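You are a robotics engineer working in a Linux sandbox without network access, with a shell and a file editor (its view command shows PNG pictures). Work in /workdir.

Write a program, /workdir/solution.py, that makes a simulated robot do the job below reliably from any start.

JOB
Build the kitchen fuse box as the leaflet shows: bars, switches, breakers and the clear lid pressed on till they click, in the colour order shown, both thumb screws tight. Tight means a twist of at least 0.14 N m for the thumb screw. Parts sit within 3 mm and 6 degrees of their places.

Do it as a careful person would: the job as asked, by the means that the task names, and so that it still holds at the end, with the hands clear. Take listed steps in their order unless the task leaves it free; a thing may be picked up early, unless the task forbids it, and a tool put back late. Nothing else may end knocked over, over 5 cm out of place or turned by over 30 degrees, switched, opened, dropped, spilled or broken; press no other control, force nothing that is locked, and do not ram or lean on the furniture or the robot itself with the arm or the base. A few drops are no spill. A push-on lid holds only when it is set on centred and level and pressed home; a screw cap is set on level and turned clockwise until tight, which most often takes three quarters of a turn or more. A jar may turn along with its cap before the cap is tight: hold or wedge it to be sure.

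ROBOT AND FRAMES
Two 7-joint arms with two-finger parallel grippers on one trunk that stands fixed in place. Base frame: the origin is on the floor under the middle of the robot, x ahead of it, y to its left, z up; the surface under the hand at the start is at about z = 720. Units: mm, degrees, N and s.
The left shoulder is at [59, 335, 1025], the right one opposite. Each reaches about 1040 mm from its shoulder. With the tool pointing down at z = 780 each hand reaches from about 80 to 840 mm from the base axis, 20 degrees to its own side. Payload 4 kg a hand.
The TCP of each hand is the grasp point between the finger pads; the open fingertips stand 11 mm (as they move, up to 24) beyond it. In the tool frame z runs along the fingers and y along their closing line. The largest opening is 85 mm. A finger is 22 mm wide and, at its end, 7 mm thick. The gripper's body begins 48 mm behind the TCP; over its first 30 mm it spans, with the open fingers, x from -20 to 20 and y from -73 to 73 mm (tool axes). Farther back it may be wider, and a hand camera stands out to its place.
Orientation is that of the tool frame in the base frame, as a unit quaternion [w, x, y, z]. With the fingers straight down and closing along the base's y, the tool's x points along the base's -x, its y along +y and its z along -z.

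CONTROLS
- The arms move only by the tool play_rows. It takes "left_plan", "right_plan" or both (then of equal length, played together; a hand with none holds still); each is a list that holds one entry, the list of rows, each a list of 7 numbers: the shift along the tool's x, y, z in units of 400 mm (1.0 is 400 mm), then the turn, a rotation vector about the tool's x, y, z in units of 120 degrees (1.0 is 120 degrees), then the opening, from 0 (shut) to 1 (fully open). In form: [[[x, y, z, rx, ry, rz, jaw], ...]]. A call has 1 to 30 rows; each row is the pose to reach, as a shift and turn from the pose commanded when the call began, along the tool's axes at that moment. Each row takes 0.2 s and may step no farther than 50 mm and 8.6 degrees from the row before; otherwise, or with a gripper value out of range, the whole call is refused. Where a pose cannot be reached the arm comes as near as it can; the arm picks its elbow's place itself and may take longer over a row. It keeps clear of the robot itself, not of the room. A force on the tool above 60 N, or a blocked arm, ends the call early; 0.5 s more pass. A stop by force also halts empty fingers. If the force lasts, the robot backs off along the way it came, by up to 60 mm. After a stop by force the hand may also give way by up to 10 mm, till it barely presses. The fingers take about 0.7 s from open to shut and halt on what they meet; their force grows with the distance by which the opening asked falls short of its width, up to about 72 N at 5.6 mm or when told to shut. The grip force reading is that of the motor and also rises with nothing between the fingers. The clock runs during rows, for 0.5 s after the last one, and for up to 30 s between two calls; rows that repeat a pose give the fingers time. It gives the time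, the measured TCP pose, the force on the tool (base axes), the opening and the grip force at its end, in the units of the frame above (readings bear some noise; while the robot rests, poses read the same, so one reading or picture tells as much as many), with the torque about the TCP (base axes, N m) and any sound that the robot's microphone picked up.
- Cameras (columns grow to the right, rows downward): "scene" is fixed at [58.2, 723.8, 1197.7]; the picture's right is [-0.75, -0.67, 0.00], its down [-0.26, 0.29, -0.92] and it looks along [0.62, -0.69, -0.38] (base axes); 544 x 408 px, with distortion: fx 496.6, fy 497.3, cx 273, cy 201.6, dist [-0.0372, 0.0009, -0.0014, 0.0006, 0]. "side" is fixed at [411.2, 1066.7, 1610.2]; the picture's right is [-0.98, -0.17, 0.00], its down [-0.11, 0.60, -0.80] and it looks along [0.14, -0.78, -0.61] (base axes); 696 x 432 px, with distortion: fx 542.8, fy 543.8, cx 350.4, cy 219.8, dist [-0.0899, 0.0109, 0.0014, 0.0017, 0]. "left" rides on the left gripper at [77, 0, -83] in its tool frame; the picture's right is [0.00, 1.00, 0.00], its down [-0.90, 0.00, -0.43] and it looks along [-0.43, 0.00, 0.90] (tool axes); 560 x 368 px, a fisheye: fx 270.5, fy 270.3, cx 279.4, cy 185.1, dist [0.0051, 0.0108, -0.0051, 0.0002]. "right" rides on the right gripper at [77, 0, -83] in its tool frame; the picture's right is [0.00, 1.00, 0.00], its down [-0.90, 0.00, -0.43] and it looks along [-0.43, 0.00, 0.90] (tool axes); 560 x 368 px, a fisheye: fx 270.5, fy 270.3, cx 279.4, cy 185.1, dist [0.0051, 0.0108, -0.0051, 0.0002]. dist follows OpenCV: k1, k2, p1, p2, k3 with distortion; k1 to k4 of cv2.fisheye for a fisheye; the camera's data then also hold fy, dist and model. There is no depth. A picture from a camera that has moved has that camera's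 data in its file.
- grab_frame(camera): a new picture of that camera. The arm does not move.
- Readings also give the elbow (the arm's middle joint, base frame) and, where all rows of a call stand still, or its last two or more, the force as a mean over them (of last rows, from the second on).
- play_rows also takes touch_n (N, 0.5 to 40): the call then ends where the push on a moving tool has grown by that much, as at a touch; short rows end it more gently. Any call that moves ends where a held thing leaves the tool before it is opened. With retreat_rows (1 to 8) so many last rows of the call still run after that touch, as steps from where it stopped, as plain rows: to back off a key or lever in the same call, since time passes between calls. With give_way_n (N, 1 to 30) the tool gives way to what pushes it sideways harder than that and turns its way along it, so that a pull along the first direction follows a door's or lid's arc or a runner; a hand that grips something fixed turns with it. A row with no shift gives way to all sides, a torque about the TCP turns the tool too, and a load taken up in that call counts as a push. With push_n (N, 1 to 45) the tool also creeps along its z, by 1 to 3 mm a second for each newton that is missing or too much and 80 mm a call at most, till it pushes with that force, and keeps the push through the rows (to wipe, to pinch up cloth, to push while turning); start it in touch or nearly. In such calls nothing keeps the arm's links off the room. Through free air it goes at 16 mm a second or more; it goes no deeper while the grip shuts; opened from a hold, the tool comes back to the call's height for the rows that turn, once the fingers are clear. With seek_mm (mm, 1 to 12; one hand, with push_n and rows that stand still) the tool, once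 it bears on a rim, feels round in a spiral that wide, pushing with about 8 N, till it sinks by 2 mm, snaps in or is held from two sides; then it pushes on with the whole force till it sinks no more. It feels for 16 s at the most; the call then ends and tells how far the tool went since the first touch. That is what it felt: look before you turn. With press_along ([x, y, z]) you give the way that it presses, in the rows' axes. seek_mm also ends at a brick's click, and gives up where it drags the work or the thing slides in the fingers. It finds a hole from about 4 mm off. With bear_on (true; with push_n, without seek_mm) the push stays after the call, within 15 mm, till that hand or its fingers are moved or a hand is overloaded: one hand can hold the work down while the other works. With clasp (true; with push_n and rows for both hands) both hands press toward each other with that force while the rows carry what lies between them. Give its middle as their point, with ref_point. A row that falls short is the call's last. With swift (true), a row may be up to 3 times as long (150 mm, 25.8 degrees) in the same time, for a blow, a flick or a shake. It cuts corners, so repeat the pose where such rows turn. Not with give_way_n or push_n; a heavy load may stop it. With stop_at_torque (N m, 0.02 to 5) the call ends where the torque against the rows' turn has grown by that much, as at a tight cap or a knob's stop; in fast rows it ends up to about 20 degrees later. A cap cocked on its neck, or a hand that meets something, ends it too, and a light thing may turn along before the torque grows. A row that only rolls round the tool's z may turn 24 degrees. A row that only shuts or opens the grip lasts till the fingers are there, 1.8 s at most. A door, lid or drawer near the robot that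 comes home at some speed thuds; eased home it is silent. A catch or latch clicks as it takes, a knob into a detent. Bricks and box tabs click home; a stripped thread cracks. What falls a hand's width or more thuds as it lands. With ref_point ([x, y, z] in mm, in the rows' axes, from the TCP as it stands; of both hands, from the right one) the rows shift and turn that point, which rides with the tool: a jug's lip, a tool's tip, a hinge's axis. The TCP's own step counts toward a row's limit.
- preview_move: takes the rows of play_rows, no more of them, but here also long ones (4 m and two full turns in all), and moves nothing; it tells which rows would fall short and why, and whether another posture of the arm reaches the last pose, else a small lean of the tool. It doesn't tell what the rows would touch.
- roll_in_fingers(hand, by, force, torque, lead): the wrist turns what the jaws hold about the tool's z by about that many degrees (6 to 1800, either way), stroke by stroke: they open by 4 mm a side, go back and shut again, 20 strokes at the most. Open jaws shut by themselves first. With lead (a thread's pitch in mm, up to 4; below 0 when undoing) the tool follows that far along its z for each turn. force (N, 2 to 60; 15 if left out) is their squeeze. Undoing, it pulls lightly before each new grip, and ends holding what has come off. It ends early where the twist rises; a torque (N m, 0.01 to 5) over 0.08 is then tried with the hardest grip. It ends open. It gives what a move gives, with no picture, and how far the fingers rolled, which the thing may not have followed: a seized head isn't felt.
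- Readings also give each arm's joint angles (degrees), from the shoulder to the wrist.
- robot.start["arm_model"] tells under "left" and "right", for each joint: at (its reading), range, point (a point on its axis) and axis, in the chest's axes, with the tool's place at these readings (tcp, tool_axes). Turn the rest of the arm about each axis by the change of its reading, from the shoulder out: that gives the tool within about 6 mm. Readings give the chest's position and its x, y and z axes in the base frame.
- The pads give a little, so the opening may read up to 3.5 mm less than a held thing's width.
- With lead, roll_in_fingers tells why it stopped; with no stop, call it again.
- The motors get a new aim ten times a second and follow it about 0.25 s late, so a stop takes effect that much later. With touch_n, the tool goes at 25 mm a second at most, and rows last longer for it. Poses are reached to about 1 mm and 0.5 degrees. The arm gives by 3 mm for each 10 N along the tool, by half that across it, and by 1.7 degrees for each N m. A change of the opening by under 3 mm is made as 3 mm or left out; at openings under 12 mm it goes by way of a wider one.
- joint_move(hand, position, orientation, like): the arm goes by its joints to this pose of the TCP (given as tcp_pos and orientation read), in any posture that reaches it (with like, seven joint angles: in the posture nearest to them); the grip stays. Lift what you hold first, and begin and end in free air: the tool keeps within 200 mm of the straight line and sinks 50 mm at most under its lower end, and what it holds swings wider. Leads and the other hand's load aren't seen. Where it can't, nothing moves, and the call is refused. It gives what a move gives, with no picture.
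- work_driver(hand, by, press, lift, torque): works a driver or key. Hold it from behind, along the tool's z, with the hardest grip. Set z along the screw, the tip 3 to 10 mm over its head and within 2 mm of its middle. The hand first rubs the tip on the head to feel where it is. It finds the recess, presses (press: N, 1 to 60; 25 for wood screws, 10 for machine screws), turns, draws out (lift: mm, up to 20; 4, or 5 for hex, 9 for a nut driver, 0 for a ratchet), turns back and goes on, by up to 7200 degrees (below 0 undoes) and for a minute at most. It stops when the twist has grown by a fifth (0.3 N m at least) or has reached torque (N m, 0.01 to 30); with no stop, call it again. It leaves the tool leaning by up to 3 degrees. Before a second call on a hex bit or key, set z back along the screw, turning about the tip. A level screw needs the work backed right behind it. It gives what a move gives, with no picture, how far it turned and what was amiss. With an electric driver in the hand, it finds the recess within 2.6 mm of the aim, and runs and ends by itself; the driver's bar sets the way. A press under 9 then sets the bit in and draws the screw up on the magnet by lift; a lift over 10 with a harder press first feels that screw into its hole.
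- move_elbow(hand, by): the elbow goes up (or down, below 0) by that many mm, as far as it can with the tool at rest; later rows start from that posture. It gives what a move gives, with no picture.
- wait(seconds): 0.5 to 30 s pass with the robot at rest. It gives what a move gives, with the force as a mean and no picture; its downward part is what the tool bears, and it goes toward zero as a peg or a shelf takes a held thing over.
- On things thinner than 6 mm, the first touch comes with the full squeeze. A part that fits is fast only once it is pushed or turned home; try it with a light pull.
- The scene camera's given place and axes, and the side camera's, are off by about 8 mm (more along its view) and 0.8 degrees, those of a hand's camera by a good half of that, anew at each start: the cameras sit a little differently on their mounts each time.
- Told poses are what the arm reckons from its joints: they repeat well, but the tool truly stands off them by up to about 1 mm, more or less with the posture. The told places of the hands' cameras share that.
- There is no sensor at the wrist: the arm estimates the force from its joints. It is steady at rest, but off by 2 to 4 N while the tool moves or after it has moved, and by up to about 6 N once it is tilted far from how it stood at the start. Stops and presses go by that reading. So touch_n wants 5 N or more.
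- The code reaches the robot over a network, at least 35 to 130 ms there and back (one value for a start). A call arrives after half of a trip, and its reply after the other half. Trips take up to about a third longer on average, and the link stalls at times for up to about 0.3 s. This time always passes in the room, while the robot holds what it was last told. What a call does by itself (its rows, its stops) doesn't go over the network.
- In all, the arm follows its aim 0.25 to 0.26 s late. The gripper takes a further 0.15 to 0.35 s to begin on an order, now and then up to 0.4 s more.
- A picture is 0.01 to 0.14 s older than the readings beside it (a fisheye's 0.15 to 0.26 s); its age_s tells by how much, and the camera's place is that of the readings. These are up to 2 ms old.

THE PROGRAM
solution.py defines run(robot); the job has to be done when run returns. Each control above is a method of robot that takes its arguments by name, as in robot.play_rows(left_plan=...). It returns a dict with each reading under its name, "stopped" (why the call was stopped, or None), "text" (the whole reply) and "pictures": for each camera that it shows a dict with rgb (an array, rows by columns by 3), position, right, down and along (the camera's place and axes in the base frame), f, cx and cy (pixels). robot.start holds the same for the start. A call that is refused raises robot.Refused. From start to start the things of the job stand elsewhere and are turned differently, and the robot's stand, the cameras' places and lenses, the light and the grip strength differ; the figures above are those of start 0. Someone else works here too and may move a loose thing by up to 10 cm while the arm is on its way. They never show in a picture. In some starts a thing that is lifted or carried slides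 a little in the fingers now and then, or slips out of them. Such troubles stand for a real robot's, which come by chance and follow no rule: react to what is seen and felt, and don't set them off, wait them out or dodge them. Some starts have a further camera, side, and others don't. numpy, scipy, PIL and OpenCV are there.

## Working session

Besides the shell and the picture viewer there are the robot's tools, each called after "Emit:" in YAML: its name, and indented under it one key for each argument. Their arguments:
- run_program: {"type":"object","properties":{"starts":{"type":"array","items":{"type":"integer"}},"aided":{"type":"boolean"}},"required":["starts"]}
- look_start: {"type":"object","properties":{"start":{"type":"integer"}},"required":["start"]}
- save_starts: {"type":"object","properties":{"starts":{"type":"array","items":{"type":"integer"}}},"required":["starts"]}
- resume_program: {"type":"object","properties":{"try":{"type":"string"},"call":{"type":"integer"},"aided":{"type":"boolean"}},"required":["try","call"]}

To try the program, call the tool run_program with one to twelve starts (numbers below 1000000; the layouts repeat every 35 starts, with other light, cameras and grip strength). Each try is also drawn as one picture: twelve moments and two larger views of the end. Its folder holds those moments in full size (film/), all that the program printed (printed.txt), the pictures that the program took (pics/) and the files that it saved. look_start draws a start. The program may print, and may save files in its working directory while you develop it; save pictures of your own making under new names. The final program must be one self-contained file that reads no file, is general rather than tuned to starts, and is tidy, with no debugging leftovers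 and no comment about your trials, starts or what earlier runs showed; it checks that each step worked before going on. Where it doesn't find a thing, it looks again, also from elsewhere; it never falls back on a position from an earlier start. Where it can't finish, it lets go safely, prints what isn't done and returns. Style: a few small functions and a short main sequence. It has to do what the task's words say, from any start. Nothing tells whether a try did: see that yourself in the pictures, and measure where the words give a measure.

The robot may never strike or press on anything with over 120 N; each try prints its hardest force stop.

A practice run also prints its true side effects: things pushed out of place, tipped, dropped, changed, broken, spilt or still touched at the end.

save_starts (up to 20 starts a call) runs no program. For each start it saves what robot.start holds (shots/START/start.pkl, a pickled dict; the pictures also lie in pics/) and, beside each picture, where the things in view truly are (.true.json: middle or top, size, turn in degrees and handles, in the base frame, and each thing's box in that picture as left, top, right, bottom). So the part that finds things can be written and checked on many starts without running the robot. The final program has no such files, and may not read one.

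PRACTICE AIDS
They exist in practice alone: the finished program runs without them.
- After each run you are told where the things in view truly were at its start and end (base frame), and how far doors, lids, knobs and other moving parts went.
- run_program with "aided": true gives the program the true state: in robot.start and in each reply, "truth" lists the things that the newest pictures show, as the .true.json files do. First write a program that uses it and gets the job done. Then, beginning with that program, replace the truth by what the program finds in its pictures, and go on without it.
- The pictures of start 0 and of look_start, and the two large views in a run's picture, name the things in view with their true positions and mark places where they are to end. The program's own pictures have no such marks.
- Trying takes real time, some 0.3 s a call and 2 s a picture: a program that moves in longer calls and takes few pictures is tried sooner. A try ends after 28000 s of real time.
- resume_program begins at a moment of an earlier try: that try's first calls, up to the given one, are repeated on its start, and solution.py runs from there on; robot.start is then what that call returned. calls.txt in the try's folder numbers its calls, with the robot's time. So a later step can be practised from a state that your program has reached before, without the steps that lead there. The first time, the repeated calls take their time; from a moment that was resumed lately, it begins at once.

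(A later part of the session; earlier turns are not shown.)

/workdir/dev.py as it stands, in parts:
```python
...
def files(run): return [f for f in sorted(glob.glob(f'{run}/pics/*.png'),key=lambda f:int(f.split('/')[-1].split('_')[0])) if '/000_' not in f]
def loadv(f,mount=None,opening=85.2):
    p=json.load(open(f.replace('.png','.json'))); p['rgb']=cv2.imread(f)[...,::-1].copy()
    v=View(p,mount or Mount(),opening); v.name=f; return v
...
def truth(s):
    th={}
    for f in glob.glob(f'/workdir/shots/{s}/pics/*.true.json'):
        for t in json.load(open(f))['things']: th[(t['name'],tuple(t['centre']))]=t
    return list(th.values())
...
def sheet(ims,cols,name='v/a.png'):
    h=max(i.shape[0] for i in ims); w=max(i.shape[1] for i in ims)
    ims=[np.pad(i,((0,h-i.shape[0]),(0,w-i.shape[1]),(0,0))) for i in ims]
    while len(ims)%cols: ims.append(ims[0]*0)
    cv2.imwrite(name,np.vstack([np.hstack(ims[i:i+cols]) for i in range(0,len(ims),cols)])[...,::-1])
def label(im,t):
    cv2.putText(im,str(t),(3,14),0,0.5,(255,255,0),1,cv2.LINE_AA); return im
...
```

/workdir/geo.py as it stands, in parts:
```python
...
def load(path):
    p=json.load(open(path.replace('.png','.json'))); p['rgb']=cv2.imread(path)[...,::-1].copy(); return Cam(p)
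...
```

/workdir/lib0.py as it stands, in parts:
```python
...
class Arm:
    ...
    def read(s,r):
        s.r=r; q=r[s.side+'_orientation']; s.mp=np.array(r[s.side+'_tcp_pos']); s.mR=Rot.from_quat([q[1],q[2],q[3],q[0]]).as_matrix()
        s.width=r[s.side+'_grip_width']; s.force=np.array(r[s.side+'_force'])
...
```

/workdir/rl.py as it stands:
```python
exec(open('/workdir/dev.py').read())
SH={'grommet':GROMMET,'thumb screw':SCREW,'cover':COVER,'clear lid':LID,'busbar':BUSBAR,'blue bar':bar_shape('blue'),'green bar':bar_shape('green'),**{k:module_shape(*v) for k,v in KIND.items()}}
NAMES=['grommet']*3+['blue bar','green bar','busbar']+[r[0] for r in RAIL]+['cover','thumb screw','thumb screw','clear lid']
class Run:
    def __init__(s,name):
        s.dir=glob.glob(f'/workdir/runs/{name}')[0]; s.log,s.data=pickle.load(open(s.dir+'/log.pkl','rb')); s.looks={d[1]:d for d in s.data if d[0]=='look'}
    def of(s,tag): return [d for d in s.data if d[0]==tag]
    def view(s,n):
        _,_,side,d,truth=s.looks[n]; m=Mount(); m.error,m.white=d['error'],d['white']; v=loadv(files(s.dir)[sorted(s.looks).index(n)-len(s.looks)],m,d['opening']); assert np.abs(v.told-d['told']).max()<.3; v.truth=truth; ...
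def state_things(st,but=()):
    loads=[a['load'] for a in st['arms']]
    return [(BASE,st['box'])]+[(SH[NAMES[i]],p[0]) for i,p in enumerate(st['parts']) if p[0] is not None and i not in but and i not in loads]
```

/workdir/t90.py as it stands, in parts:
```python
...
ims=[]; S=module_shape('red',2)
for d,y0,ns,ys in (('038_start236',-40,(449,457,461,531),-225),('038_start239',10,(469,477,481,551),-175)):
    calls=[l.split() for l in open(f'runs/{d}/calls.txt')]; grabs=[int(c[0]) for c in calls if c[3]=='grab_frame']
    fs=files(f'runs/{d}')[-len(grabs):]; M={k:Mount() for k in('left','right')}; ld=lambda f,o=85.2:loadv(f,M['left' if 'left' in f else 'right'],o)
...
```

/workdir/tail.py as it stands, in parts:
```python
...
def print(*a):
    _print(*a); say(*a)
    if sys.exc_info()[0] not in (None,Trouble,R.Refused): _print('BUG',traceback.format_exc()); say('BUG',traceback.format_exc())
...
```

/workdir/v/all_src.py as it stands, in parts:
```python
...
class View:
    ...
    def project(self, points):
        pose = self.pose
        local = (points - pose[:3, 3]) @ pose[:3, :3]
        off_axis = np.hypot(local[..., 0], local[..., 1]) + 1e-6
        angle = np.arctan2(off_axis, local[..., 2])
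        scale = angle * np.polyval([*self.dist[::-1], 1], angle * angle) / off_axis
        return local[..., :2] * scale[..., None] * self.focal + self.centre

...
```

```bash
cd /workdir && cat tail.py && cat mk.sh && cat dev.py | head -60 && ls runs/037_start216 && head -40 runs/037_start216/dev.txt | cut -c1-220
```

```text
# ================= development tail (never part of the final program)
import pickle, time, os, traceback
np.set_printoptions(precision=1, suppress=True, linewidth=220)
OPT = {}
#OPTS
class Logged:
    def __init__(s, robot):
        s.robot=robot; s.start=robot.start; s.Refused=robot.Refused; s.log=[]; s.n=0; s.t=0; s.pics=0; s.truth={}
    def __getattr__(s, name):
        f=getattr(s.robot,name)
        def call(**kw):
            r=f(**kw); s.n+=1; s.t=r.get('t',s.t); s.last=r
            for t in r.get('truth',()) if name=='grab_frame' else (): pass
            s.log.append((s.n,name,kw,{k:v for k,v in r.items() if k!='pictures'}))
            e=' | '.join(l for l in r['text'].split('\n') if l.strip() and not l.startswith(('t:','left_','right_','chest','left joints allow','right joints allow','taken','stops so far')))
            if name!='grab_frame':
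                side='left' if 'left_plan' in kw or kw.get('hand')=='left' else 'right'
                if e or name=='joint_move' or 'push_n' in kw or 'stop_at_torque' in kw:
                    say('   .',name[:5],' '.join(f'{k[:5]}{v}' for k,v in kw.items() if k in('push_n','touch_n','swift'))+(f" w{r[side+'_grip_width']} g{r[side+'_grasp_force']} j7 {r[side+'_joint angles'][6]}" if 'stop_at_torque' in kw else ''),np.array(r[side+'_tcp_pos']),'F',np.array(r[side+'_force']),'M',r[side+'_ft_torque'],e.split('; the commanded')[0].replace('the force on the tool changed by as much as was asked','touch')[:170])
            else: s.pics+=1
            return r
        return call
LOG=[]; DATA=[]; R=None; T0=time.time()
def say(*a):
    line=f'[{R.n} t{R.t:.0f} r{time.time()-T0:.0f}] '+' '.join(map(str,a)); LOG.append(line)
    with open('dev.txt','a') as f: f.write(line+'\n')
def vdat(v): return dict(n=getattr(v,'n',None),error=v.mount.error.copy(),white=v.mount.white.copy(),opening=v.opening,told=v.told)
def wrap(owner,name,before=None,after=None):
    f=owner[name] if isinstance(owner,dict) else getattr(owner,name)
    def g(*a,**k):
        c=before(*a,**k) if before else None; r=f(*a,**k)
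        if after: after(c,r,*a,**k)
        return r
    if isinstance(owner,dict): owner[name]=g
    else: setattr(owner,name,g)
G=globals(); lean=lambda T:round(float(np.degrees(np.arccos(np.clip(-T[2,2],-1,1)))))
def pz(p): return 'None' if p.pose is None else f'{p.middle} up{p.pose[2,:3]} yaw{np.degrees(np.arctan2(p.pose[1,1],p.pose[0,1])):.0f}'
def true_of(p):
    ts=[t for t in R.last.get('truth',()) if 'centre' in t]
    if not ts or p.pose is None: return ''
    t=min(ts,key=lambda t:norm(np.array(t['centre'])-p.middle)); return f"TRUE {t['name']} {np.array(t['centre'])-p.middle} yaw{t.get('yaw')} tilt{t.get('tilt')}"
def snap(b): return dict(parts=[(p.pose,p.sure,False,p.fitted,p.tumbled,p.handled,p.last) for p in b.parts],box=b.base.pose,scenery=[(t.name,[(x.mid,x.half) for x in t.shape.blocks],t.pose) for t in b.scenery],arms=[dict(error=a.mount.error,white=a.mount.white,bias=a.bias,held=a.held,grip=a.grip,jaw=a.jaw,load=b.parts.index(a.load) if a.load else None) for a in b.arms])
def restore(b,s):
    for p,(pose,p.sure,_,p.fitted,p.tumbled,p.handled,p.last) in zip(b.parts,s['parts']):
        if pose is not None: p.place(pose)
    b.mat.place(s['box']); b.base.place(s['box'])
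    b.scenery=[Thing(n,LEAFLET if n=='leaflet' else Shape([Block('',*zip(m-h,m+h)) for m,h in bl],0),pose) for n,bl,pose in s['scenery']]
    for a,d in zip(b.arms,s['arms']):
        a.mount.error,a.mount.white,a.held,a.grip,a.jaw=d['error'],d['white'],d['held'],d['grip'],d['jaw']; a.load=None if d['load'] is None else b.parts[d['load']]
LASTFIT=[]
wrap(G,'fit',after=lambda c,r,*a,**k:LASTFIT.append(r[1]))
def _look(c,r,a): r.n=R.n; DATA.append(('look',R.n,a.side,vdat(r),R.last.get('truth')))
wrap(Arm,'look',after=_look)
def _adv(b,p): DATA.append(('state',R.n,b.parts.index(p),snap(b))); pickle.dump((R.log,DATA),open('log.pkl','wb'))
wrap(G,'advance',before=_adv,after=lambda c,r,b,p:p.fitted and say('FITTED',p.name))
wrap(G,'next_hop',after=lambda c,r,b,p:say('HOP',r[0].name,pz(r[0]),r[1].arm.side,f'w{r[1].grip.width:.0f} lean {lean(r[1].start@r[1].grasp)}>{lean(r[1].target@r[1].grasp)} cost {r[1].cost:.1f} to',middle_of(r[0].shape,r[1].target)[:3,3],'up',r[1].target[2,:3]))
wrap(G,'calibrate',after=lambda c,r,v,b:say('calibrated',untwist(r[0]),round(r[1],2),[(untwist(m.error),m.white) for m in {x.mount for x in v}]))
wrap(G,'find_box',after=lambda c,r,v:say('box',untwist(r[0]),round(r[1],2)))
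wrap(Bench,'take_stock',after=lambda c,r,b,v:say('stock',r,[(t.name,t.middle) for t in b.scenery],''.join(f"\n      {p.name} {pz(p)} {getattr(p,'mark',0):.2f}" for p in b.loose())))
wrap(Bench,'search',before=lambda b,p:(say('search',p.name,pz(p)),DATA.append(('search',R.n,b.parts.index(p),snap(b)))),after=lambda c,r,b,p:say('  found',pz(p),f"{getattr(p,'mark',0):.2f}",true_of(p)))
def _s0(b,p,v,g,s=ON_THE_BENCH,l=0): DATA.append(('sight',v.n,b.parts.index(p),snap(b),g,s)); return middle_of(p.shape,g[0])
wrap(Bench,'sight',before=_s0,after=lambda c,r,b,p,v,g,*s:say('  sight',p.name,apart(middle_of(p.shape,p.pose),c),np.round(r,2).tolist(),true_of(p)))
def _b0(b,v,*h): LASTFIT.clear(); DATA.append(('box',v.n,snap(b))); return b.base.pose
wrap(Bench,'box_in',before=_b0,after=lambda c,r,b,v,*h:say('  box',np.round(apart(r,c),2).tolist(),np.round(LASTFIT,2).tolist()))
def _l0(a): LASTFIT.clear(); return a.held
def _l1(c,r,a):
    DATA.append(('load',r.n,a.load.name,c,a.held,a.grip)); p=Thing('',a.load.shape,r.tool@a.held); m=shift(a.load.shape.centre)
    say('  load',apart(a.held@m,c@m),f'{LASTFIT[0]:.2f} w{a.width} g{r.tool[2,:3]*-1}',true_of(p))
wrap(G,'look_at_load',before=_l0,after=_l1)
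wrap(G,'lower',after=lambda c,r,a,*x,**k:r>1 and say('  lower short',round(r,1)))
wrap(G,'feel_in',after=lambda c,r,a,tool,rel:(say('  in at',apart(a.pose,tool),'release',round(rel,1)),setattr(a,'aimed',tool)))
wrap(G,'press_home',after=lambda c,r,a,p:say('  pressed',apart(a.pose,a.aimed),a.snapped))
wrap(G,'tell_way_up',after=lambda c,r,b,p:(say('  way up',pz(p),true_of(p)),DATA.append(('wayup',R.n,p.pose))))
wrap(G,'check',after=lambda c,r,b,a,p:say('  check',np.round(p.offset(b.base.pose@p.seat),1)))
wrap(G,'fit_part',after=lambda c,r,b,p:p.shape is LID and min(b.arms,key=lambda a:norm(a.pose[:3,3]-p.middle)).look())
wrap(G,'fly',after=lambda c,r,a,*x:OPT.get('fly') and say('  fly',a.side,a.pose[:3,3],a.joints.round()))
_print=print
import sys
def print(*a):
    _print(*a); say(*a)
    if sys.exc_info()[0] not in (None,Trouble,R.Refused): _print('BUG',traceback.format_exc()); say('BUG',traceback.format_exc())
_run=run
def run(robot):
    global R
    R=Logged(robot)
    if 'choose' in OPT: OPT.update(OPT['choose'](robot.start['t']))
    if 'resume' in OPT:
        log,data=pickle.load(open(f"/workdir/runs/{OPT['resume'][0]}/log.pkl",'rb')); first=pickle.load(open(f"/workdir/runs/{OPT['resume'][0]}/start.pkl",'rb'))
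        now=dict(first); now.update({k:v for k,v in robot.wait(seconds=.5).items() if k!='pictures'}); now['pictures']={k:robot.grab_frame(camera=k)['pictures'][k] for k in('left','right')}; R.start=now
        state=[d for d in data if d[0]=='state' and d[1]==OPT['resume'][1]][-1][3]; Bench.survey=lambda b:restore(b,state)
    pickle.dump({k:v for k,v in R.start.items() if k!='pictures'},open('start.pkl','wb'))
    fp=G['fit_part']
    if 'hook' in OPT: OPT['hook']()
    def fit_part(b,p):
        if b.parts.index(p) not in OPT.get('only',range(19)): return True
        if 'patience' not in OPT: return fp(b,p)
        left=OPT['patience']*4+8
        while left>0 and not p.fitted: left-=1 if attempt(advance,b,p) else 4
        if not p.fitted: say('GIVING UP',p.name)
        return p.fitted or OPT.get('go_on')
    G['fit_part']=fit_part
    try: _run(R)
    except Exception: print(traceback.format_exc())
    finally: pickle.dump((R.log,DATA),open('log.pkl','wb')); _print('calls',R.n,'pics',R.pics,'t',R.t,'real',round(time.time()-T0),'cpu',round(time.process_time()))
#!/bin/bash
# mk.sh 'OPT.update(...)' -> solution.py with dev tail ; mk.sh final -> plain
cd /workdir
if [ "$1" = final ]; then cat src/*.py > solution.py; else (cat src/*.py; python3 -c "import sys;print(open('tail.py').read().replace('#OPTS',sys.argv[1]))" "$1") > solution.py; fi
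python3 -c "import ast;ast.parse(open('/workdir/solution.py').read())" && wc -l solution.py
import os,glob,json,pickle,sys,time
import numpy as np, cv2
def source(): return ''.join(open(f).read() for f in sorted(glob.glob('/workdir/'+os.environ.get('SRC','src')+'/*.py')))
exec(compile(source(),'all_src','exec'),globals())
open('/workdir/v/all_src.py','w').write(source())
def files(run): return [f for f in sorted(glob.glob(f'{run}/pics/*.png'),key=lambda f:int(f.split('/')[-1].split('_')[0])) if '/000_' not in f]
def loadv(f,mount=None,opening=85.2):
    p=json.load(open(f.replace('.png','.json'))); p['rgb']=cv2.imread(f)[...,::-1].copy()
    v=View(p,mount or Mount(),opening); v.name=f; return v
def rundir(s): return glob.glob(f'/workdir/runs/00[6-9]_start{s}')[0]
def truth(s):
    th={}
    for f in glob.glob(f'/workdir/shots/{s}/pics/*.true.json'):
        for t in json.load(open(f))['things']: th[(t['name'],tuple(t['centre']))]=t
    return list(th.values())
def y0of(s): return [t for t in truth(s) if t['name']=='busbar'][0]['centre'][1]-20
def survey(s,cal=True):
    M={k:Mount() for k in('left','right')}
    if cal:
        for k,e in pickle.load(open('/workdir/v/mounts.pkl','rb'))[s].items(): M[k].error=e
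    return [loadv(f,M['left' if 'left' in f else 'right']) for f in files(rundir(s))],M
def overlay(v,items,others=(),crop=None,scale=3,size=None,dots=True,pad=8):
    pts=[]
    for k,(s,T) in enumerate(items):
        keep=seen_edges(v,s,T,[i for j,i in enumerate(items) if j!=k]+list(others))
        P=carry(T,s.edge[keep]); A=s.edge_along[keep]@T[:3,:3].T
        pts.append(np.stack([v.project(P-.5*A),v.project(P+.5*A)],1))
    pts=np.vstack(pts)
    if crop is None:
        q=pts.reshape(-1,2) if len(pts) else np.array([[0,0],[560,368]])
        crop=(*np.maximum(q.min(0)-pad,0).astype(int),*np.minimum(q.max(0)+pad,[560,368]).astype(int))
    x0,y0,x1,y1=crop
    if size: scale=min(size[0]/(x1-x0),size[1]/(y1-y0))
    M=np.array([[scale,0,(0.5-x0)*scale-.5],[0,scale,(0.5-y0)*scale-.5]])
    im=cv2.warpAffine(v.rgb.clip(0,255).astype(np.uint8),M,size or (int((x1-x0)*scale),int((y1-y0)*scale)),flags=cv2.INTER_CUBIC)
    if dots:
        for a,b in pts@M[:,:2].T+M[:,2]: cv2.line(im,tuple((a*16).astype(int)),tuple((b*16).astype(int)),(255,0,255),1,cv2.LINE_AA,4)
    return im
def sheet(ims,cols,name='v/a.png'):
    h=max(i.shape[0] for i in ims); w=max(i.shape[1] for i in ims)
    ims=[np.pad(i,((0,h-i.shape[0]),(0,w-i.shape[1]),(0,0))) for i in ims]
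    while len(ims)%cols: ims.append(ims[0]*0)
    cv2.imwrite(name,np.vstack([np.hstack(ims[i:i+cols]) for i in range(0,len(ims),cols)])[...,::-1])
def label(im,t):
    cv2.putText(im,str(t),(3,14),0,0.5,(255,255,0),1,cv2.LINE_AA); return im
np.set_printoptions(precision=2,suppress=True,linewidth=160)
KIND={'main switch':('red',2),'earth leakage switch':('yellow',2),'purple breaker':('purple',1),'blue breaker':('blue',1),'black breaker':('dark',1),'orange breaker':('orange',1),'green breaker':('green',1),'blank module':('grey',1)}
def ortho(vs,xr,yr,z,res=1.,grid=0,origin=(0,0)):
    u,w=np.meshgrid(np.arange(yr[1],yr[0],-res),np.arange(xr[1],xr[0],-res)); P=np.stack([w+origin[0],u+origin[1],0*u+z],-1)
    best=np.full(u.shape,1e9); out=np.zeros(u.shape+(3,),np.uint8)
    for v in vs:
        px=v.project(P); ok=v.inside(px)&(px[...,1]<232)|v.inside(px)&(np.abs(px[...,0]-280)<60)&(px[...,1]<300); d=norm(P-v.pose[:3,3])+1e4*~ok; m=d<best
        out[m]=cv2.remap(v.rgb,px.astype(np.float32),None,cv2.INTER_CUBIC).clip(0,255)[m]; best=np.minimum(best,d)
    if grid:
        for y in range(int(np.ceil(yr[0]/grid))*grid,yr[1],grid):
            c=int((yr[1]-y)/res); out[::4,c%out.shape[1]]=(255,0,255); cv2.putText(out,str(y),(c+2,12),0,.4,(255,255,0),1)
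        for x in range(int(np.ceil(xr[0]/grid))*grid,xr[1],grid):
            c=int((xr[1]-x)/res); out[c%out.shape[0],::4]=(255,0,255); cv2.putText(out,str(x),(2,c-2),0,.4,(255,255,0),1)
    return out
calls.txt
dev.txt
film
film.png
log.pkl
pics
printed.txt
solution.py
start.pkl
[6 t26 r40]    . joint  [525.4 459.6 930.8] F [-0.8 -1.7  1.5] M [0.11, 0.0, 0.3] 
[12 t35 r50]    . joint  [706.  460.4 962.5] F [-1.4 -0.8 -2.1] M [-0.08, -0.38, 0.1] 
[20 t47 r64]    . joint  [525.7 279.5 930.1] F [-0.8 -0.9  1.9] M [0.0, 0.04, 0.31] 
[30 t61 r78]    . joint  [705.5  99.8 963.7] F [ 0.2 -0.6 -0.7] M [-0.26, -0.14, 0.24] 
[37 t74 r90]    . joint  [ 526.  -460.8  930.9] F [-1.   1.  -0.9] M [-0.16, -0.14, -0.17] 
[57 t98 r117]    . joint  [ 707.  -100.3  962.6] F [-0.4  0.9 -0.4] M [-0.09, -0.12, -0.03] 
[59 t99 r160] box [711.3  58.5 731.8  -0.6   0.   -0.3] 0.4
[69 t134 r195]    . joint  [610.5  13.5 935.9] F [-0.6  0.3 -0.3] M [-0.12, 0.0, -0.1] 
[75 t146 r209]    . joint  [673.7 -10.3 940.6] F [-1.1  0.7  0.3] M [-0.05, -0.06, -0.16] 
[85 t168 r233]    . joint  [ 420.4 -446.3 1054.8] F [-1.7  1.  -1.5] M [-0.2, -0.25, -0.04] 
[96 t195 r262]    . joint  [613.6 112.7 945.4] F [0.8 0.8 1.4] M [-0.23, 0.3, 0.15] 
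[106 t210 r278]    . joint  [646.6  63.5 936.6] F [-2.2  0.  -1.9] M [-0.27, -0.29, 0.13] 
[108 t211 r294] calibrated [706.6  60.  732.    0.    0.   -0. ] 0.59 [(array([-1.5,  5. ,  1.6,  0.1, -0.1, -0.4]), array([165.9, 159.9, 147.4], dtype=float32)), (array([ 1.8,  4.4, -0.5, -0.2, -0.4,  0.2]), array([147.
[108 t211 r653] stock True [('leaflet', array([986.8,  38. , 851.8])), ('clutter', array([706.6,  60. , 732. ])), ('cloth', array([ 618. , -498. ,  782.5]))] 
      grommet [539.9 159.6 746.4] up[-0. -0.  1.] yaw-89 0.00
      grommet [540.   95.7 746.4] up[0. 0. 1.] yaw90 0.00
      grommet [539.8  31.7 746.4] up[ 0. -0.  1.] yaw90 0.00
      blue bar [ 556.6 -136.6  739. ] up[ 1. -0.  0.] yaw-69 0.00
      green bar [ 564.9 -236.6  739. ] up[1. 0. 0.] yaw112 0.00
      busbar [591.9  79.5 742.8] up[-0. -0.  1.] yaw90 0.00
      main switch [ 754.3 -125.2  770.3] up[ 0. -0.  1.] yaw90 0.00
      earth leakage switch [ 652.8 -250.1  770.2] up[ 0. -0.  1.] yaw90 0.00
      purple breaker [ 754.6 -315.1  770.2] up[0. 0. 1.] yaw90 0.00
      blue breaker [ 652.7 -115.1  770.2] up[-0. -0.  1.] yaw90 0.00
      black breaker [ 652.9 -185.   770.2] up[-0.  0.  1.] yaw90 0.00
      black breaker [ 754.5 -225.2  770.2] up[-0.  0.  1.] yaw90 0.00
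      orange breaker [ 652.6 -315.1  770.2] up[-0.  0.  1.] yaw90 0.00
      green breaker [ 754.5 -180.4  770.2] up[ 0. -0.  1.] yaw90 0.00
      blank module [ 506.8 -330.1  736.9] up[-0.1  1.  -0.2] yaw180 0.00
      cover [706.8 342.3 748.5] up[-0. -0.  1.] yaw90 0.00
      thumb screw [573.8 -44.  742. ] up[ 1. -0. -0.] yaw-104 0.00
      thumb screw [552.6 -85.1 747. ] up[ 0. -0.  1.] yaw-31 0.00
      clear lid [538.4 319.4 746. ] up[-0.  0.  1.] yaw-110 0.00
[108 t211 r654] HOP grommet [539.9 159.6 746.4] up[-0. -0.  1.] yaw-89 left w32 lean 15>15 cost 4.6 to [790.1 114.9 773. ] up [0. 0. 1.]
[112 t252 r687]   sight grommet [-0.5  0.4 -0.1  0.   0.1 -2. ] [0.63, 0.64] 
[120 t266 r707]    . joint  [790.7 114.6 891. ] F [-1.2 -0.6  0.6] M [0.11, -0.16, 0.01] 
[122 t267 r710]   load [-1.3  0.1  1.3 -0.1 -0.6 -0. ] 0.52 w31.9 g[-0.3 -0.   1. ] 
[122 t267 r711]   box [0.23, -0.52, -0.07, -0.09, 0.04, -0.05] [0.59, 0.59]
[126 t271 r717]   load [-0.3  0.1 -0.1  0.1  0.3 -0.1] 0.58 w31.9 g[-0.3 -0.   1. ] 
[126 t271 r717]   box [-0.16, -0.45, -0.09, -0.14, 0.05, -0.08] [0.59, 0.6]
```

```bash
cd /workdir && cat mock.py
```

```text
exec(open('/workdir/dev.py').read())
class Refused(Exception): pass
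class Mock:
    Refused=Refused
    def __init__(s,k):
        s.start=pickle.load(open(f'shots/{k}/start.pkl','rb')); s.r=dict(s.start); s.t=0; s.n=0; s.thing=0; s.kin={d:Kinematics(s.start,d) for d in('left','right')}; s.pose={}; s.swings=0; s.strokes=0
        for d in s.kin:
            T=shift(s.r[d+'_tcp_pos']); T[:3,:3]=Rotation.from_quat(np.roll(s.r[d+'_orientation'],-1)).as_matrix(); s.pose[d]=T
    def put(s,d,T,like=None):
        s.pose[d]=T; s.r[d+'_tcp_pos']=T[:3,3].tolist(); s.r[d+'_orientation']=np.roll(Rotation.from_matrix(T[:3,:3]).as_quat(),1).tolist()
        J=s.kin[d].postures(T)[0]; old=np.array(s.r[d+'_joint angles'] if like is None else like); j=J[np.abs(J-old).sum(1).argmin()]; s.r[d+'_joint angles']=j
        if like is None and np.abs(j-old).max()>90: print('   joint jump',old.round(),j.round())
        if norm(s.kin[d].line(T))>736: print('   span',norm(s.kin[d].line(T)))
    def play_rows(s,**kw):
        d='left' if 'left_plan' in kw else 'right'; rows=np.array(kw[d+'_plan'][0]); s.n+=1; assert len(rows)<=30
        P=np.r_[[s.pose[d]],s.pose[d]@twist(rows[:,:6]*np.repeat([400,120],3))]; st=apart(P[1:],P[:-1])
        assert norm(st[:,:3]).max()<50 and norm(st[:,3:]).max()<8.6*(1+2*bool(kw.get('swift'))),st
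        for T in P[1:]: s.put(d,T)
        w=max(rows[-1,6]*85,s.thing if d==s.side else 0); s.t+=.6+np.maximum(.2,norm(st[:,:3])/25*('touch_n' in kw)).sum()+.8*(len(rows)==1 and w!=s.r[d+'_grip_width']); s.r[d+'_grip_width']=w
        s.r['text']='heard: snap' if 'push_n' in kw else ''; s.r['stopped']=None
        if 'stop_at_torque' in kw:
            s.strokes+=1
            if s.strokes%28 in(0,23,24,25,26,27): s.put(d,P[1],s.r[d+'_joint angles']); s.r['stopped']='torque'
        return dict(s.r)
    side='left'
    def joint_move(s,hand,position,orientation,like):
        T=shift(position); T[:3,:3]=Rotation.from_quat(np.roll(orientation,-1)).as_matrix(); s.put(hand,T,like); s.t+=2.5; s.swings+=1; s.r['text']=''; return dict(s.r)
    def grab_frame(s,camera):
        p=dict(s.start['pictures'][camera]); C=s.pose[camera]@CAMERA; p.update(position=C[:3,3],right=C[:3,0],down=C[:3,1],along=C[:3,2]); s.pics=getattr(s,'pics',0)+1; return dict(pictures={camera:p})
def survey_(b):
    box,poses=pickle.load(open(f'v/det{K}.pkl','rb')); box=shift(box[0,3],box[1,3],732); list(b.overview((0,0,0))); [list(b.peer(a,box[:3,3],270,CALIBRATION)) for a in b.arms[::-1]]; print('survey',M.t,M.swings)
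    b.mat.place(box); b.base.place(box); b.scenery=[Thing('leaflet',LEAFLET,poses[-2]),Thing('s',SURROUNDINGS,box)]
    for p,pose in zip(b.parts,poses): p.place(laid_flat(p.shape,pose)); p.sure=pose[2,2]>.9
Bench.survey=survey_
def search_(b,p):
    arm=min(b.arms,key=lambda arm:norm(arm.kinematics.shoulder-p.middle)); list(b.peer(arm,p.middle,185,ALL_ROUND)); p.sure=True
Bench.search=search_
def tell_way_up(b,g): g.tumbled=False
Bench.sight=lambda b,p,v,g,*s:p.place(g[0])
Bench.box_in=lambda b,v,*h:b.base.pose
look_at_load=lambda a:a.look(); confirm_module=lambda *a:None
_pick=pick; _t=tighten
def pick(b,p,h): M.thing,M.side,M.fresh=h.grip.width,h.arm.side,False; print('  hop',p.name,h.arm.side,round(M.t),M.swings) if V else 0; _pick(b,p,h)
def tighten(b,p):
    M.fresh=True; M.thing=19.8; tr=b.travel
    def travel(a,*g): M.side=a.side; tr(a,*g)
    b.travel=travel; _t(b,p); del b.travel
V=len(sys.argv)==2
for K in map(int,sys.argv[1:]):
    M=Mock(K); t=time.time(); run(M); print(K,'sim',round(M.t),'calls',M.n,'pics',M.pics,'swings',M.swings,'cpu',round(time.time()-t),flush=True)
```

```bash
cd /workdir && cat > t92.py <<'E'
# width of the opening while a load is held: largest shrink per carry
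import pickle,glob,numpy as np
out=[];tot=0
for d in sorted(glob.glob('runs/0[23][0-9]_*/log.pkl')):
    try: log,data=pickle.load(open(d,'rb'))
    except Exception as e: continue
    hold={'left':None,'right':None}
    loads=[(x[1],x[2]) for x in data if x[0]=='load']
    for n,name,kw,r in log:
        if name=='grab_frame': continue
        side='left' if 'left_plan' in kw or kw.get('hand')=='left' else 'right'
        w=r[side+'_grip_width']
        jaw=kw[side+'_plan'][0][-1][6] if name=='play_rows' else (0 if hold[side] else 1)
        if jaw==0:
            if hold[side] is None:
                if w>4: hold[side]=[n,w,[]]
            else: hold[side][2].append((n,w,[k for k in kw if k in('push_n','touch_n')]))
        elif hold[side]:
            n0,w0,ws=hold[side]; hold[side]=None; tot+=1
            if ws:
                part=[p for m,p in loads if n0<=m<=n]
                mid=[(m,round(x-w0,1),k) for m,x,k in ws if abs(x-w0)>1.5 and x>=w0/2]
                if mid: print(d[5:17],n0,w0,part[:1],mid[:2],'last',ws[-1][:2],len(mid),'of',len(ws))
print(tot)
E
python3 t92.py
```

```text
025_start113 514 44.7 [] [(515, -19.5, [])] last (519, 0.0) 1 of 5
025_start137 629 44.9 [] [(631, -20.7, [])] last (635, 0.0) 1 of 6
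028_start149 598 44.8 [] [(600, -16.0, [])] last (602, 0.0) 1 of 4
028_start152 833 44.9 [] [(836, -15.7, [])] last (838, 0.0) 1 of 5
029_start142 932 19.6 [] [(933, -7.2, [])] last (938, 0.0) 1 of 6
029_start144 370 56.0 [] [(372, -11.2, [])] last (376, 0.0) 1 of 6
029_start144 552 44.8 [] [(553, -12.0, [])] last (557, 0.0) 1 of 5
029_start156 872 19.6 ['thumb screw'] [(887, -1.6, ['touch_n']), (888, -1.6, ['touch_n'])] last (888, 18.0) 2 of 14
029_start159 605 44.7 [] [(606, -10.7, [])] last (612, 0.0) 1 of 7
029_start159 684 44.7 [] [(685, -13.4, [])] last (689, 0.0) 1 of 5
029_start159 1271 44.7 ['black breaker'] [(1292, -6.7, []), (1293, -14.7, ['touch_n'])] last (1296, 0.0) 2 of 22
029_start164 637 49.0 [] [(642, -17.8, [])] last (646, 0.0) 1 of 9
030_start178 509 44.7 [] [(511, -10.4, [])] last (514, 0.0) 1 of 5
030_start178 959 19.2 ['thumb screw'] [(968, -3.1, ['touch_n'])] last (968, 16.1) 1 of 8
032_start159 636 44.7 [] [(637, -15.5, [])] last (641, 0.0) 1 of 5
033_start181 989 53.6 [] [(991, -6.3, [])] last (993, 0.0) 1 of 4
033_start182 476 36.0 [] [(477, -4.0, [])] last (480, 0.0) 1 of 4
033_start185 1017 53.0 [] [(1018, -10.2, [])] last (1021, 0.0) 1 of 4
033_start186 586 44.9 [] [(587, -10.9, [])] last (592, 0.0) 1 of 6
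033_start188 473 56.2 [] [(475, -23.8, [])] last (477, 0.0) 1 of 4
033_start189 725 31.6 ['thumb screw'] [(732, -15.2, ['touch_n'])] last (732, 16.4) 1 of 6
034_start195 486 44.8 [] [(487, -10.4, [])] last (492, 0.0) 1 of 6
034_start199 313 56.0 [] [(315, -14.4, [])] last (317, 0.0) 1 of 4
034_start203 277 56.0 [] [(279, -11.2, [])] last (283, 0.0) 1 of 6
034_start203 507 44.8 [] [(508, -11.2, [])] last (511, 0.0) 1 of 4
036_start206 457 44.8 [] [(458, -10.8, [])] last (461, 0.0) 1 of 4
036_start206 504 44.8 [] [(506, -10.8, [])] last (508, 0.0) 1 of 4
036_start206 555 44.8 [] [(556, -10.8, [])] last (559, 0.0) 1 of 4
036_start206 607 44.8 [] [(608, -10.8, [])] last (611, 0.0) 1 of 4
036_start213 1075 20.0 ['thumb screw'] [(1110, -1.6, [])] last (1116, 0.0) 1 of 39
036_start214 584 69.6 [] [(586, -2.8, []), (587, -2.8, [])] last (594, 0.0) 4 of 10
037_start222 1051 44.8 [] [(1052, -10.8, [])] last (1057, 0.0) 1 of 6
037_start223 338 56.2 [] [(341, -11.3, [])] last (343, 0.0) 1 of 5
2517
```

```bash
cd /workdir && sed -n 440,470p runs/038_start236/calls.txt | tr '\n' ';' ; echo; sed -n 460,490p runs/038_start239/calls.txt | tr '\n' ';'; echo; cat t91.py; cat runs/038_start236/printed.txt runs/038_start239/printed.txt; OMP_NUM_THREADS=1 python3 - <<'E'
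exec(open('/workdir/dev.py').read())
ims=[]
for d,ns in (('038_start236',(449,457,461)),('038_start239',(469,477,481))):
    calls=[l.split() for l in open(f'runs/{d}/calls.txt')]; grabs=[int(c[0]) for c in calls if c[3]=='grab_frame']
    fs=files(f'runs/{d}')[-len(grabs):]
    for n in ns:
        f=fs[grabs.index(n)]; print(f); ims.append(cv2.imread(f)[...,::-1].copy())
sheet(ims,3,'v/a.png')
E
```

```text
440 826.6 s play_rows;441 826.6 s grab_frame;442 828.2 s play_rows;443 831.7 s play_rows;444 832.9 s play_rows;445 836.3 s play_rows;446 837.0 s play_rows;447 840.1 s joint_move;448 841.4 s play_rows;449 841.5 s grab_frame;450 843.1 s play_rows;451 846.0 s play_rows;452 847.9 s play_rows;453 849.1 s play_rows;454 850.3 s play_rows;455 851.8 s play_rows;456 852.9 s play_rows;457 853.0 s grab_frame;458 855.1 s play_rows;459 857.8 s play_rows;460 858.8 s play_rows;461 858.8 s grab_frame;462 860.5 s play_rows;463 861.8 s play_rows;464 862.9 s play_rows;465 864.3 s play_rows;466 865.2 s play_rows;467 866.6 s play_rows;468 867.5 s play_rows;469 869.2 s play_rows;470 870.1 s play_rows;
460 851.8 s play_rows;461 853.0 s play_rows;462 854.7 s play_rows;463 854.8 s grab_frame;464 856.2 s play_rows;465 859.6 s play_rows;466 860.8 s play_rows;467 864.1 s play_rows;468 865.3 s play_rows;469 865.4 s grab_frame;470 867.1 s play_rows;471 869.7 s play_rows;472 871.4 s play_rows;473 872.6 s play_rows;474 873.8 s play_rows;475 875.1 s play_rows;476 876.3 s play_rows;477 876.4 s grab_frame;478 878.8 s play_rows;479 881.0 s play_rows;480 882.0 s play_rows;481 882.1 s grab_frame;482 884.3 s play_rows;483 885.5 s play_rows;484 886.5 s play_rows;485 887.9 s play_rows;486 888.9 s play_rows;487 890.2 s play_rows;488 891.2 s play_rows;489 892.9 s play_rows;490 893.9 s play_rows;
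exec(open('/workdir/rl.py').read())
np.set_printoptions(precision=1,suppress=True,linewidth=200)
ims=[]
for d in sorted(glob.glob('/workdir/runs/03[67]_*')):
    r=Run(d.split('/')[-1]); boxes={x[1] for x in r.of('box')}
    L=[x for x in r.of('load') if x[2]=='main switch' and x[1] in boxes]; _,n,name,c,held,grip=L[-1]; v=r.view(n)
    taps=[round(x[3][v.side+'_tcp_pos'][2]-(737.9-(v.tool@held)[2,3]+v.tool[2,3]),1) for x in r.log[n:n+9] if x[2].get('touch_n')==6]
    print(d[-3:],round(grip,1),'first',L[0][3][:3,3],'held',held[:3,3],'tilt',round(np.degrees(np.arcsin(held[0,2])),1),'tool z',v.tool[2,3].round(),'taps',taps)
    if len(ims)<4: ims.append(overlay(v,[(SH[name],v.tool@held)],crop=(190,70,370,270),scale=2))
sheet(ims,4,'v/b.png')
Trouble: the main switch does not go in
Trouble: something is in the way of the main switch
Trouble: something is in the way of the main switch
Trouble: something is in the way of the main switch
Trouble: the main switch had to be let go where it was
Trouble: the main switch does not go in
Trouble: the main switch does not click
Trouble: the main switch does not click
Trouble: the hand has no room with the blank module
The fuse box is built.
Trouble: the green bar has slipped out of the fingers
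Trouble: the main switch does not go in
Trouble: something is in the way of the main switch
Trouble: something is in the way of the main switch
Trouble: something is in the way of the main switch
Trouble: the main switch had to be let go where it was
The fuse box is built.
runs/038_start236/pics/496_right.png
runs/038_start236/pics/504_right.png
runs/038_start236/pics/508_right.png
runs/038_start239/pics/519_right.png
runs/038_start239/pics/527_right.png
runs/038_start239/pics/531_right.png
```

View /workdir/v/a.png

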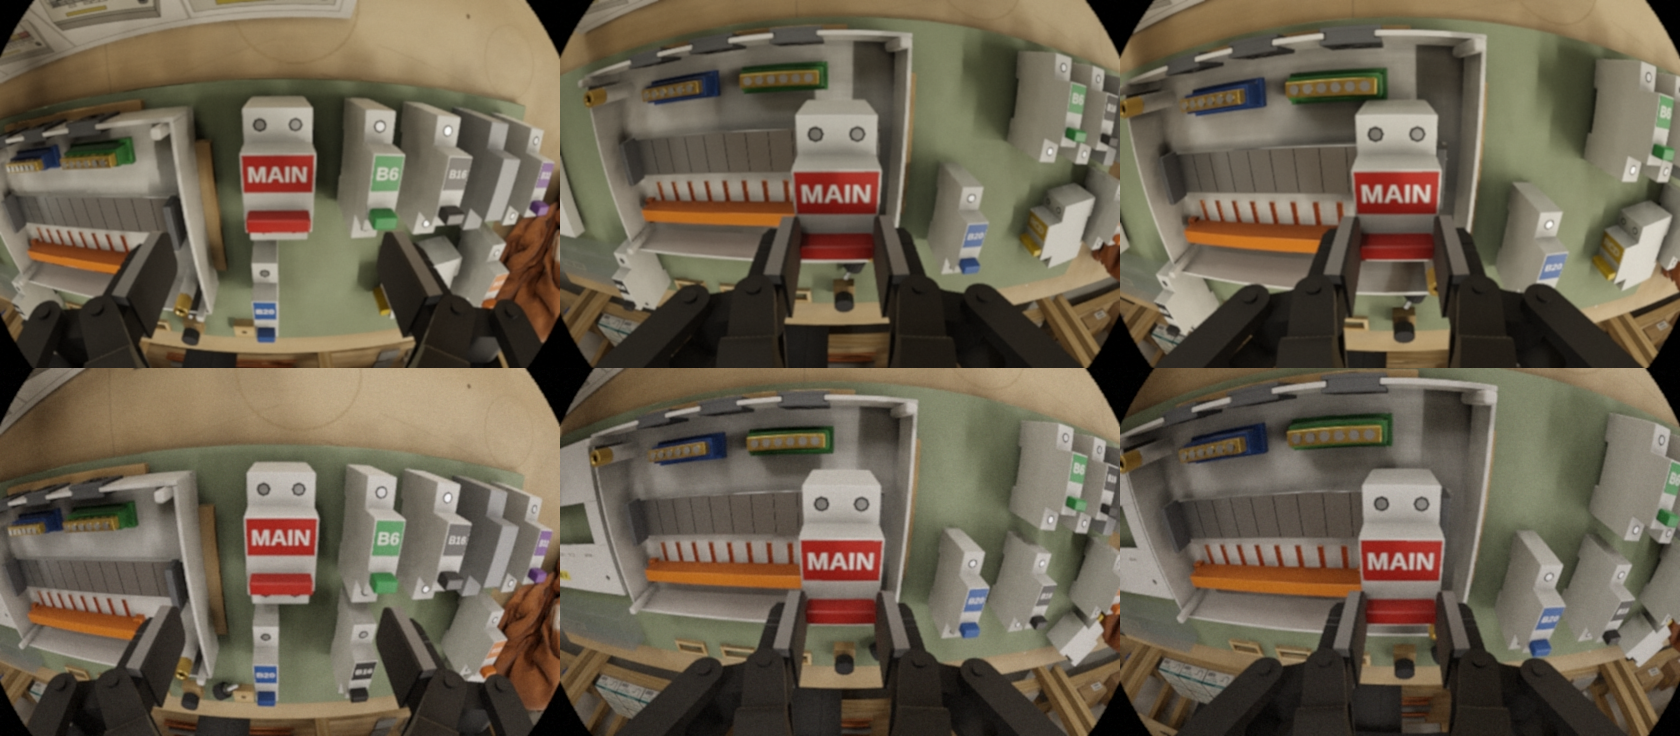

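```bash
cd /workdir && OMP_NUM_THREADS=1 python3 - <<'E'
exec(open('/workdir/dev.py').read())
d='038_start233'
calls=[l.split() for l in open(f'runs/{d}/calls.txt')]; grabs=[(int(c[0]),c[1]) for c in calls if c[3]=='grab_frame']
fs=files(f'runs/{d}')[-len(grabs):]
for i,(f,g) in enumerate(list(zip(fs,grabs))[22:110],22):
    p=json.load(open(f.replace('.png','.json'))); P=np.array(p['position']); a=np.array(p['along']); hit=P+a*(745-P[2])/a[2]
    print(i,g[0],g[1],f.split('_')[-1][0],hit[:2].round().astype(int).tolist(),int(P[2]),end=' | ')
print()
for t in truth(233%35): print(t['name'],t['centre'],t.get('yaw'),t.get('tilt'),end=' | ')
E
```

```text
22 117 239.8 l [520, 378] 999 | 23 120 243.2 l [701, 379] 1041 | 24 125 249.7 l [701, 200] 1040 | 25 130 260.1 l [520, 200] 999 | 26 133 263.2 l [520, 20] 1001 | 27 138 271.9 l [701, 21] 1041 | 28 145 283.6 r [520, -380] 1001 | 29 150 290.0 r [701, -381] 1039 | 30 153 293.9 r [701, -199] 1040 | 31 158 301.1 r [521, -198] 999 | 32 161 304.1 r [519, -20] 1001 | 33 166 311.3 r [700, -20] 1038 | 34 169 345.3 r [558, -269] 916 | 35 177 357.1 r [802, -35] 926 | 36 181 361.0 r [803, -35] 914 | 37 193 375.2 r [801, -35] 929 | 38 197 380.6 r [555, -55] 915 | 39 205 391.9 r [803, -91] 923 | 40 209 395.6 r [805, -90] 917 | 41 221 408.5 r [804, -90] 932 | 42 227 420.5 l [584, -190] 881 | 43 233 433.3 r [814, -383] 892 | 44 237 441.2 r [678, -385] 911 | 45 241 448.5 r [811, -405] 892 | 46 245 453.9 r [807, -395] 1021 | 47 250 461.6 r [807, -394] 1066 | 48 253 466.5 r [806, -394] 1023 | 49 260 482.7 l [559, 493] 970 | 50 263 486.0 l [740, 493] 1011 | 51 266 490.6 l [740, 312] 1011 | 52 271 496.8 l [560, 314] 971 | 53 274 500.0 l [560, 132] 970 | 54 279 507.3 l [740, 134] 1010 | 55 288 522.2 r [560, -494] 971 | 56 291 525.3 r [740, -492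] 1011 | 57 294 528.3 r [740, -313] 1011 | 58 299 534.0 r [560, -313] 971 | 59 302 537.2 r [559, -133] 970 | 60 307 544.4 r [739, -135] 1010 | 61 312 585.8 r [819, -377] 892 | 62 316 593.5 r [677, -378] 911 | 63 320 601.1 r [817, -400] 892 | 64 324 607.4 r [813, -392] 1027 | 65 327 613.2 r [810, -388] 1069 | 66 332 620.9 r [813, -386] 1025 | 67 341 641.1 l [586, 470] 987 | 68 346 648.3 l [765, 469] 1028 | 69 349 651.4 l [766, 287] 1026 | 70 354 659.8 l [585, 289] 988 | 71 357 662.7 l [587, 109] 988 | 72 362 669.8 l [766, 109] 1027 | 73 367 677.8 r [586, -470] 988 | 74 370 682.2 r [765, -469] 1027 | 75 373 685.3 r [766, -289] 1028 | 76 376 688.6 r [586, -289] 987 | 77 379 691.6 r [585, -110] 987 | 78 384 698.4 r [767, -109] 1028 | 79 391 739.7 l [598, 469] 1009 | 80 396 746.7 l [780, 468] 1049 | 81 399 749.8 l [779, 288] 1049 | 82 404 757.2 l [599, 289] 1008 | 83 407 760.1 l [601, 108] 1009 | 84 412 767.0 l [780, 109] 1048 | 85 419 778.3 r [599, -470] 1009 | 86 424 785.2 r [779, -467] 1049 | 87 427 789.7 r [780, -289] 1049 | 88 432 797.2 r [600, -289] 1009 | 89 435 800.2 r [600, -108] 1009 | 90 440 806.9 r [780, -109] 1048 | 91 445 847.3 l [577, -133] 862 | 92 451 861.3 r [819, -330] 891 | 93 455 869.4 r [680, -340] 911 | 94 459 876.8 r [819, -354] 894 | 95 463 881.6 r [809, -339] 1016 | 96 468 889.6 r [811, -344] 1060 | 97 471 894.5 r [808, -345] 1016 | 98 478 910.9 l [546, 498] 1028 | 99 483 918.0 l [726, 498] 1066 | 100 486 921.1 l [728, 317] 1067 | 101 491 929.0 l [545, 317] 1027 | 102 494 932.0 l [548, 138] 1028 | 103 499 939.0 l [727, 139] 1067 | 104 506 950.4 r [548, -500] 1028 | 105 511 957.4 r [726, -500] 1067 | 106 514 960.5 r [726, -318] 1067 | 107 519 968.4 r [546, -319] 1027 | 108 522 972.9 r [546, -138] 1027 | 109 527 980.1 r [727, -139] 1066 | 
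cable grommet [538.0, 59.0, 746.0] -104.0 0 | cable grommet [540.0, -54.0, 746.0] -90.0 0 | cable grommet [551.0, -278.0, 746.0] -38.0 0 | busbar [592.0, -70.0, 743.0] -90.0 0 | fuse box cover [707.0, 193.0, 749.0] -90.0 0 | blue neutral bar [545.0, -360.0, 739.0] -14.0 90 | green earth bar [548.0, -468.0, 739.0] 51.0 90 | main switch [755.0, -275.0, 770.0] -90.0 0 | earth leakage switch [653.0, -400.0, 770.0] -90.0 0 | purple breaker [755.0, -465.0, 770.0] -90.0 0 | blue breaker [653.0, -265.0, 770.0] -90.0 0 | black breaker [755.0, -375.0, 770.0] -90.0 0 | black breaker [653.0, -335.0, 770.0] -90.0 0 | orange breaker [653.0, -465.0, 770.0] -90.0 0 | green breaker [755.0, -330.0, 770.0] -90.0 0 | blank module [820.0, -370.0, 754.0] -180.0 0 | 
```

```bash
cd /workdir && OMP_NUM_THREADS=1 python3 - <<'E'
exec(open('/workdir/dev.py').read())
d='038_start233'
calls=[l.split() for l in open(f'runs/{d}/calls.txt')]; grabs=[(int(c[0]),c[1]) for c in calls if c[3]=='grab_frame']
fs=files(f'runs/{d}')[-len(grabs):]
for i,(f,g) in enumerate(list(zip(fs,grabs))[110:190],110):
    p=json.load(open(f.replace('.png','.json'))); P=np.array(p['position']); a=np.array(p['along']); hit=P+a*(745-P[2])/a[2]
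    if abs(a[2])<.999: print(i,g[0],g[1],f.split('_')[-1][0],hit[:2].round().astype(int).tolist(),int(P[2]),end=' | ')
ims=[]
for i in (4,5,10,11,26,27,32,53,59,71,77,83):
    v=loadv(fs[i]); c=v.project(np.array([[538,59,746.]]))[0]; x,y=c.round().astype(int)
    im=np.pad(cv2.imread(fs[i])[...,::-1],((100,100),(100,100),(0,0)))[y+50:y+150,x+50:x+150]
    ims.append(label(cv2.resize(im,None,fx=3,fy=3,interpolation=cv2.INTER_CUBIC),i))
sheet(ims,6,'v/a.png')
E
```

```text
110 531 1019.4 r [820, -394] 917 | 123 593 1145.1 r [803, -355] 911 | 124 597 1149.6 r [831, -343] 893 | 125 601 1157.3 r [680, -350] 912 | 126 605 1164.9 r [830, -365] 892 | 127 609 1170.7 r [820, -345] 1004 | 129 617 1183.8 r [818, -362] 1005 | 142 678 1308.0 r [823, -328] 893 | 143 682 1316.7 r [681, -338] 912 | 144 686 1324.1 r [823, -352] 893 | 145 690 1328.8 r [813, -335] 1012 | 147 698 1342.6 r [814, -344] 1011 | 172 810 1565.1 r [812, -383] 900 | 173 817 1585.3 r [831, -369] 940 | 174 825 1598.6 r [568, -294] 969 | 175 833 1623.7 r [851, -373] 909 | 176 837 1632.3 r [829, -368] 893 | 177 841 1639.9 r [679, -369] 912 | 178 845 1647.4 r [829, -389] 892 | 179 849 1652.0 r [820, -372] 1010 | 181 857 1665.7 r [818, -383] 1011 | 
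```

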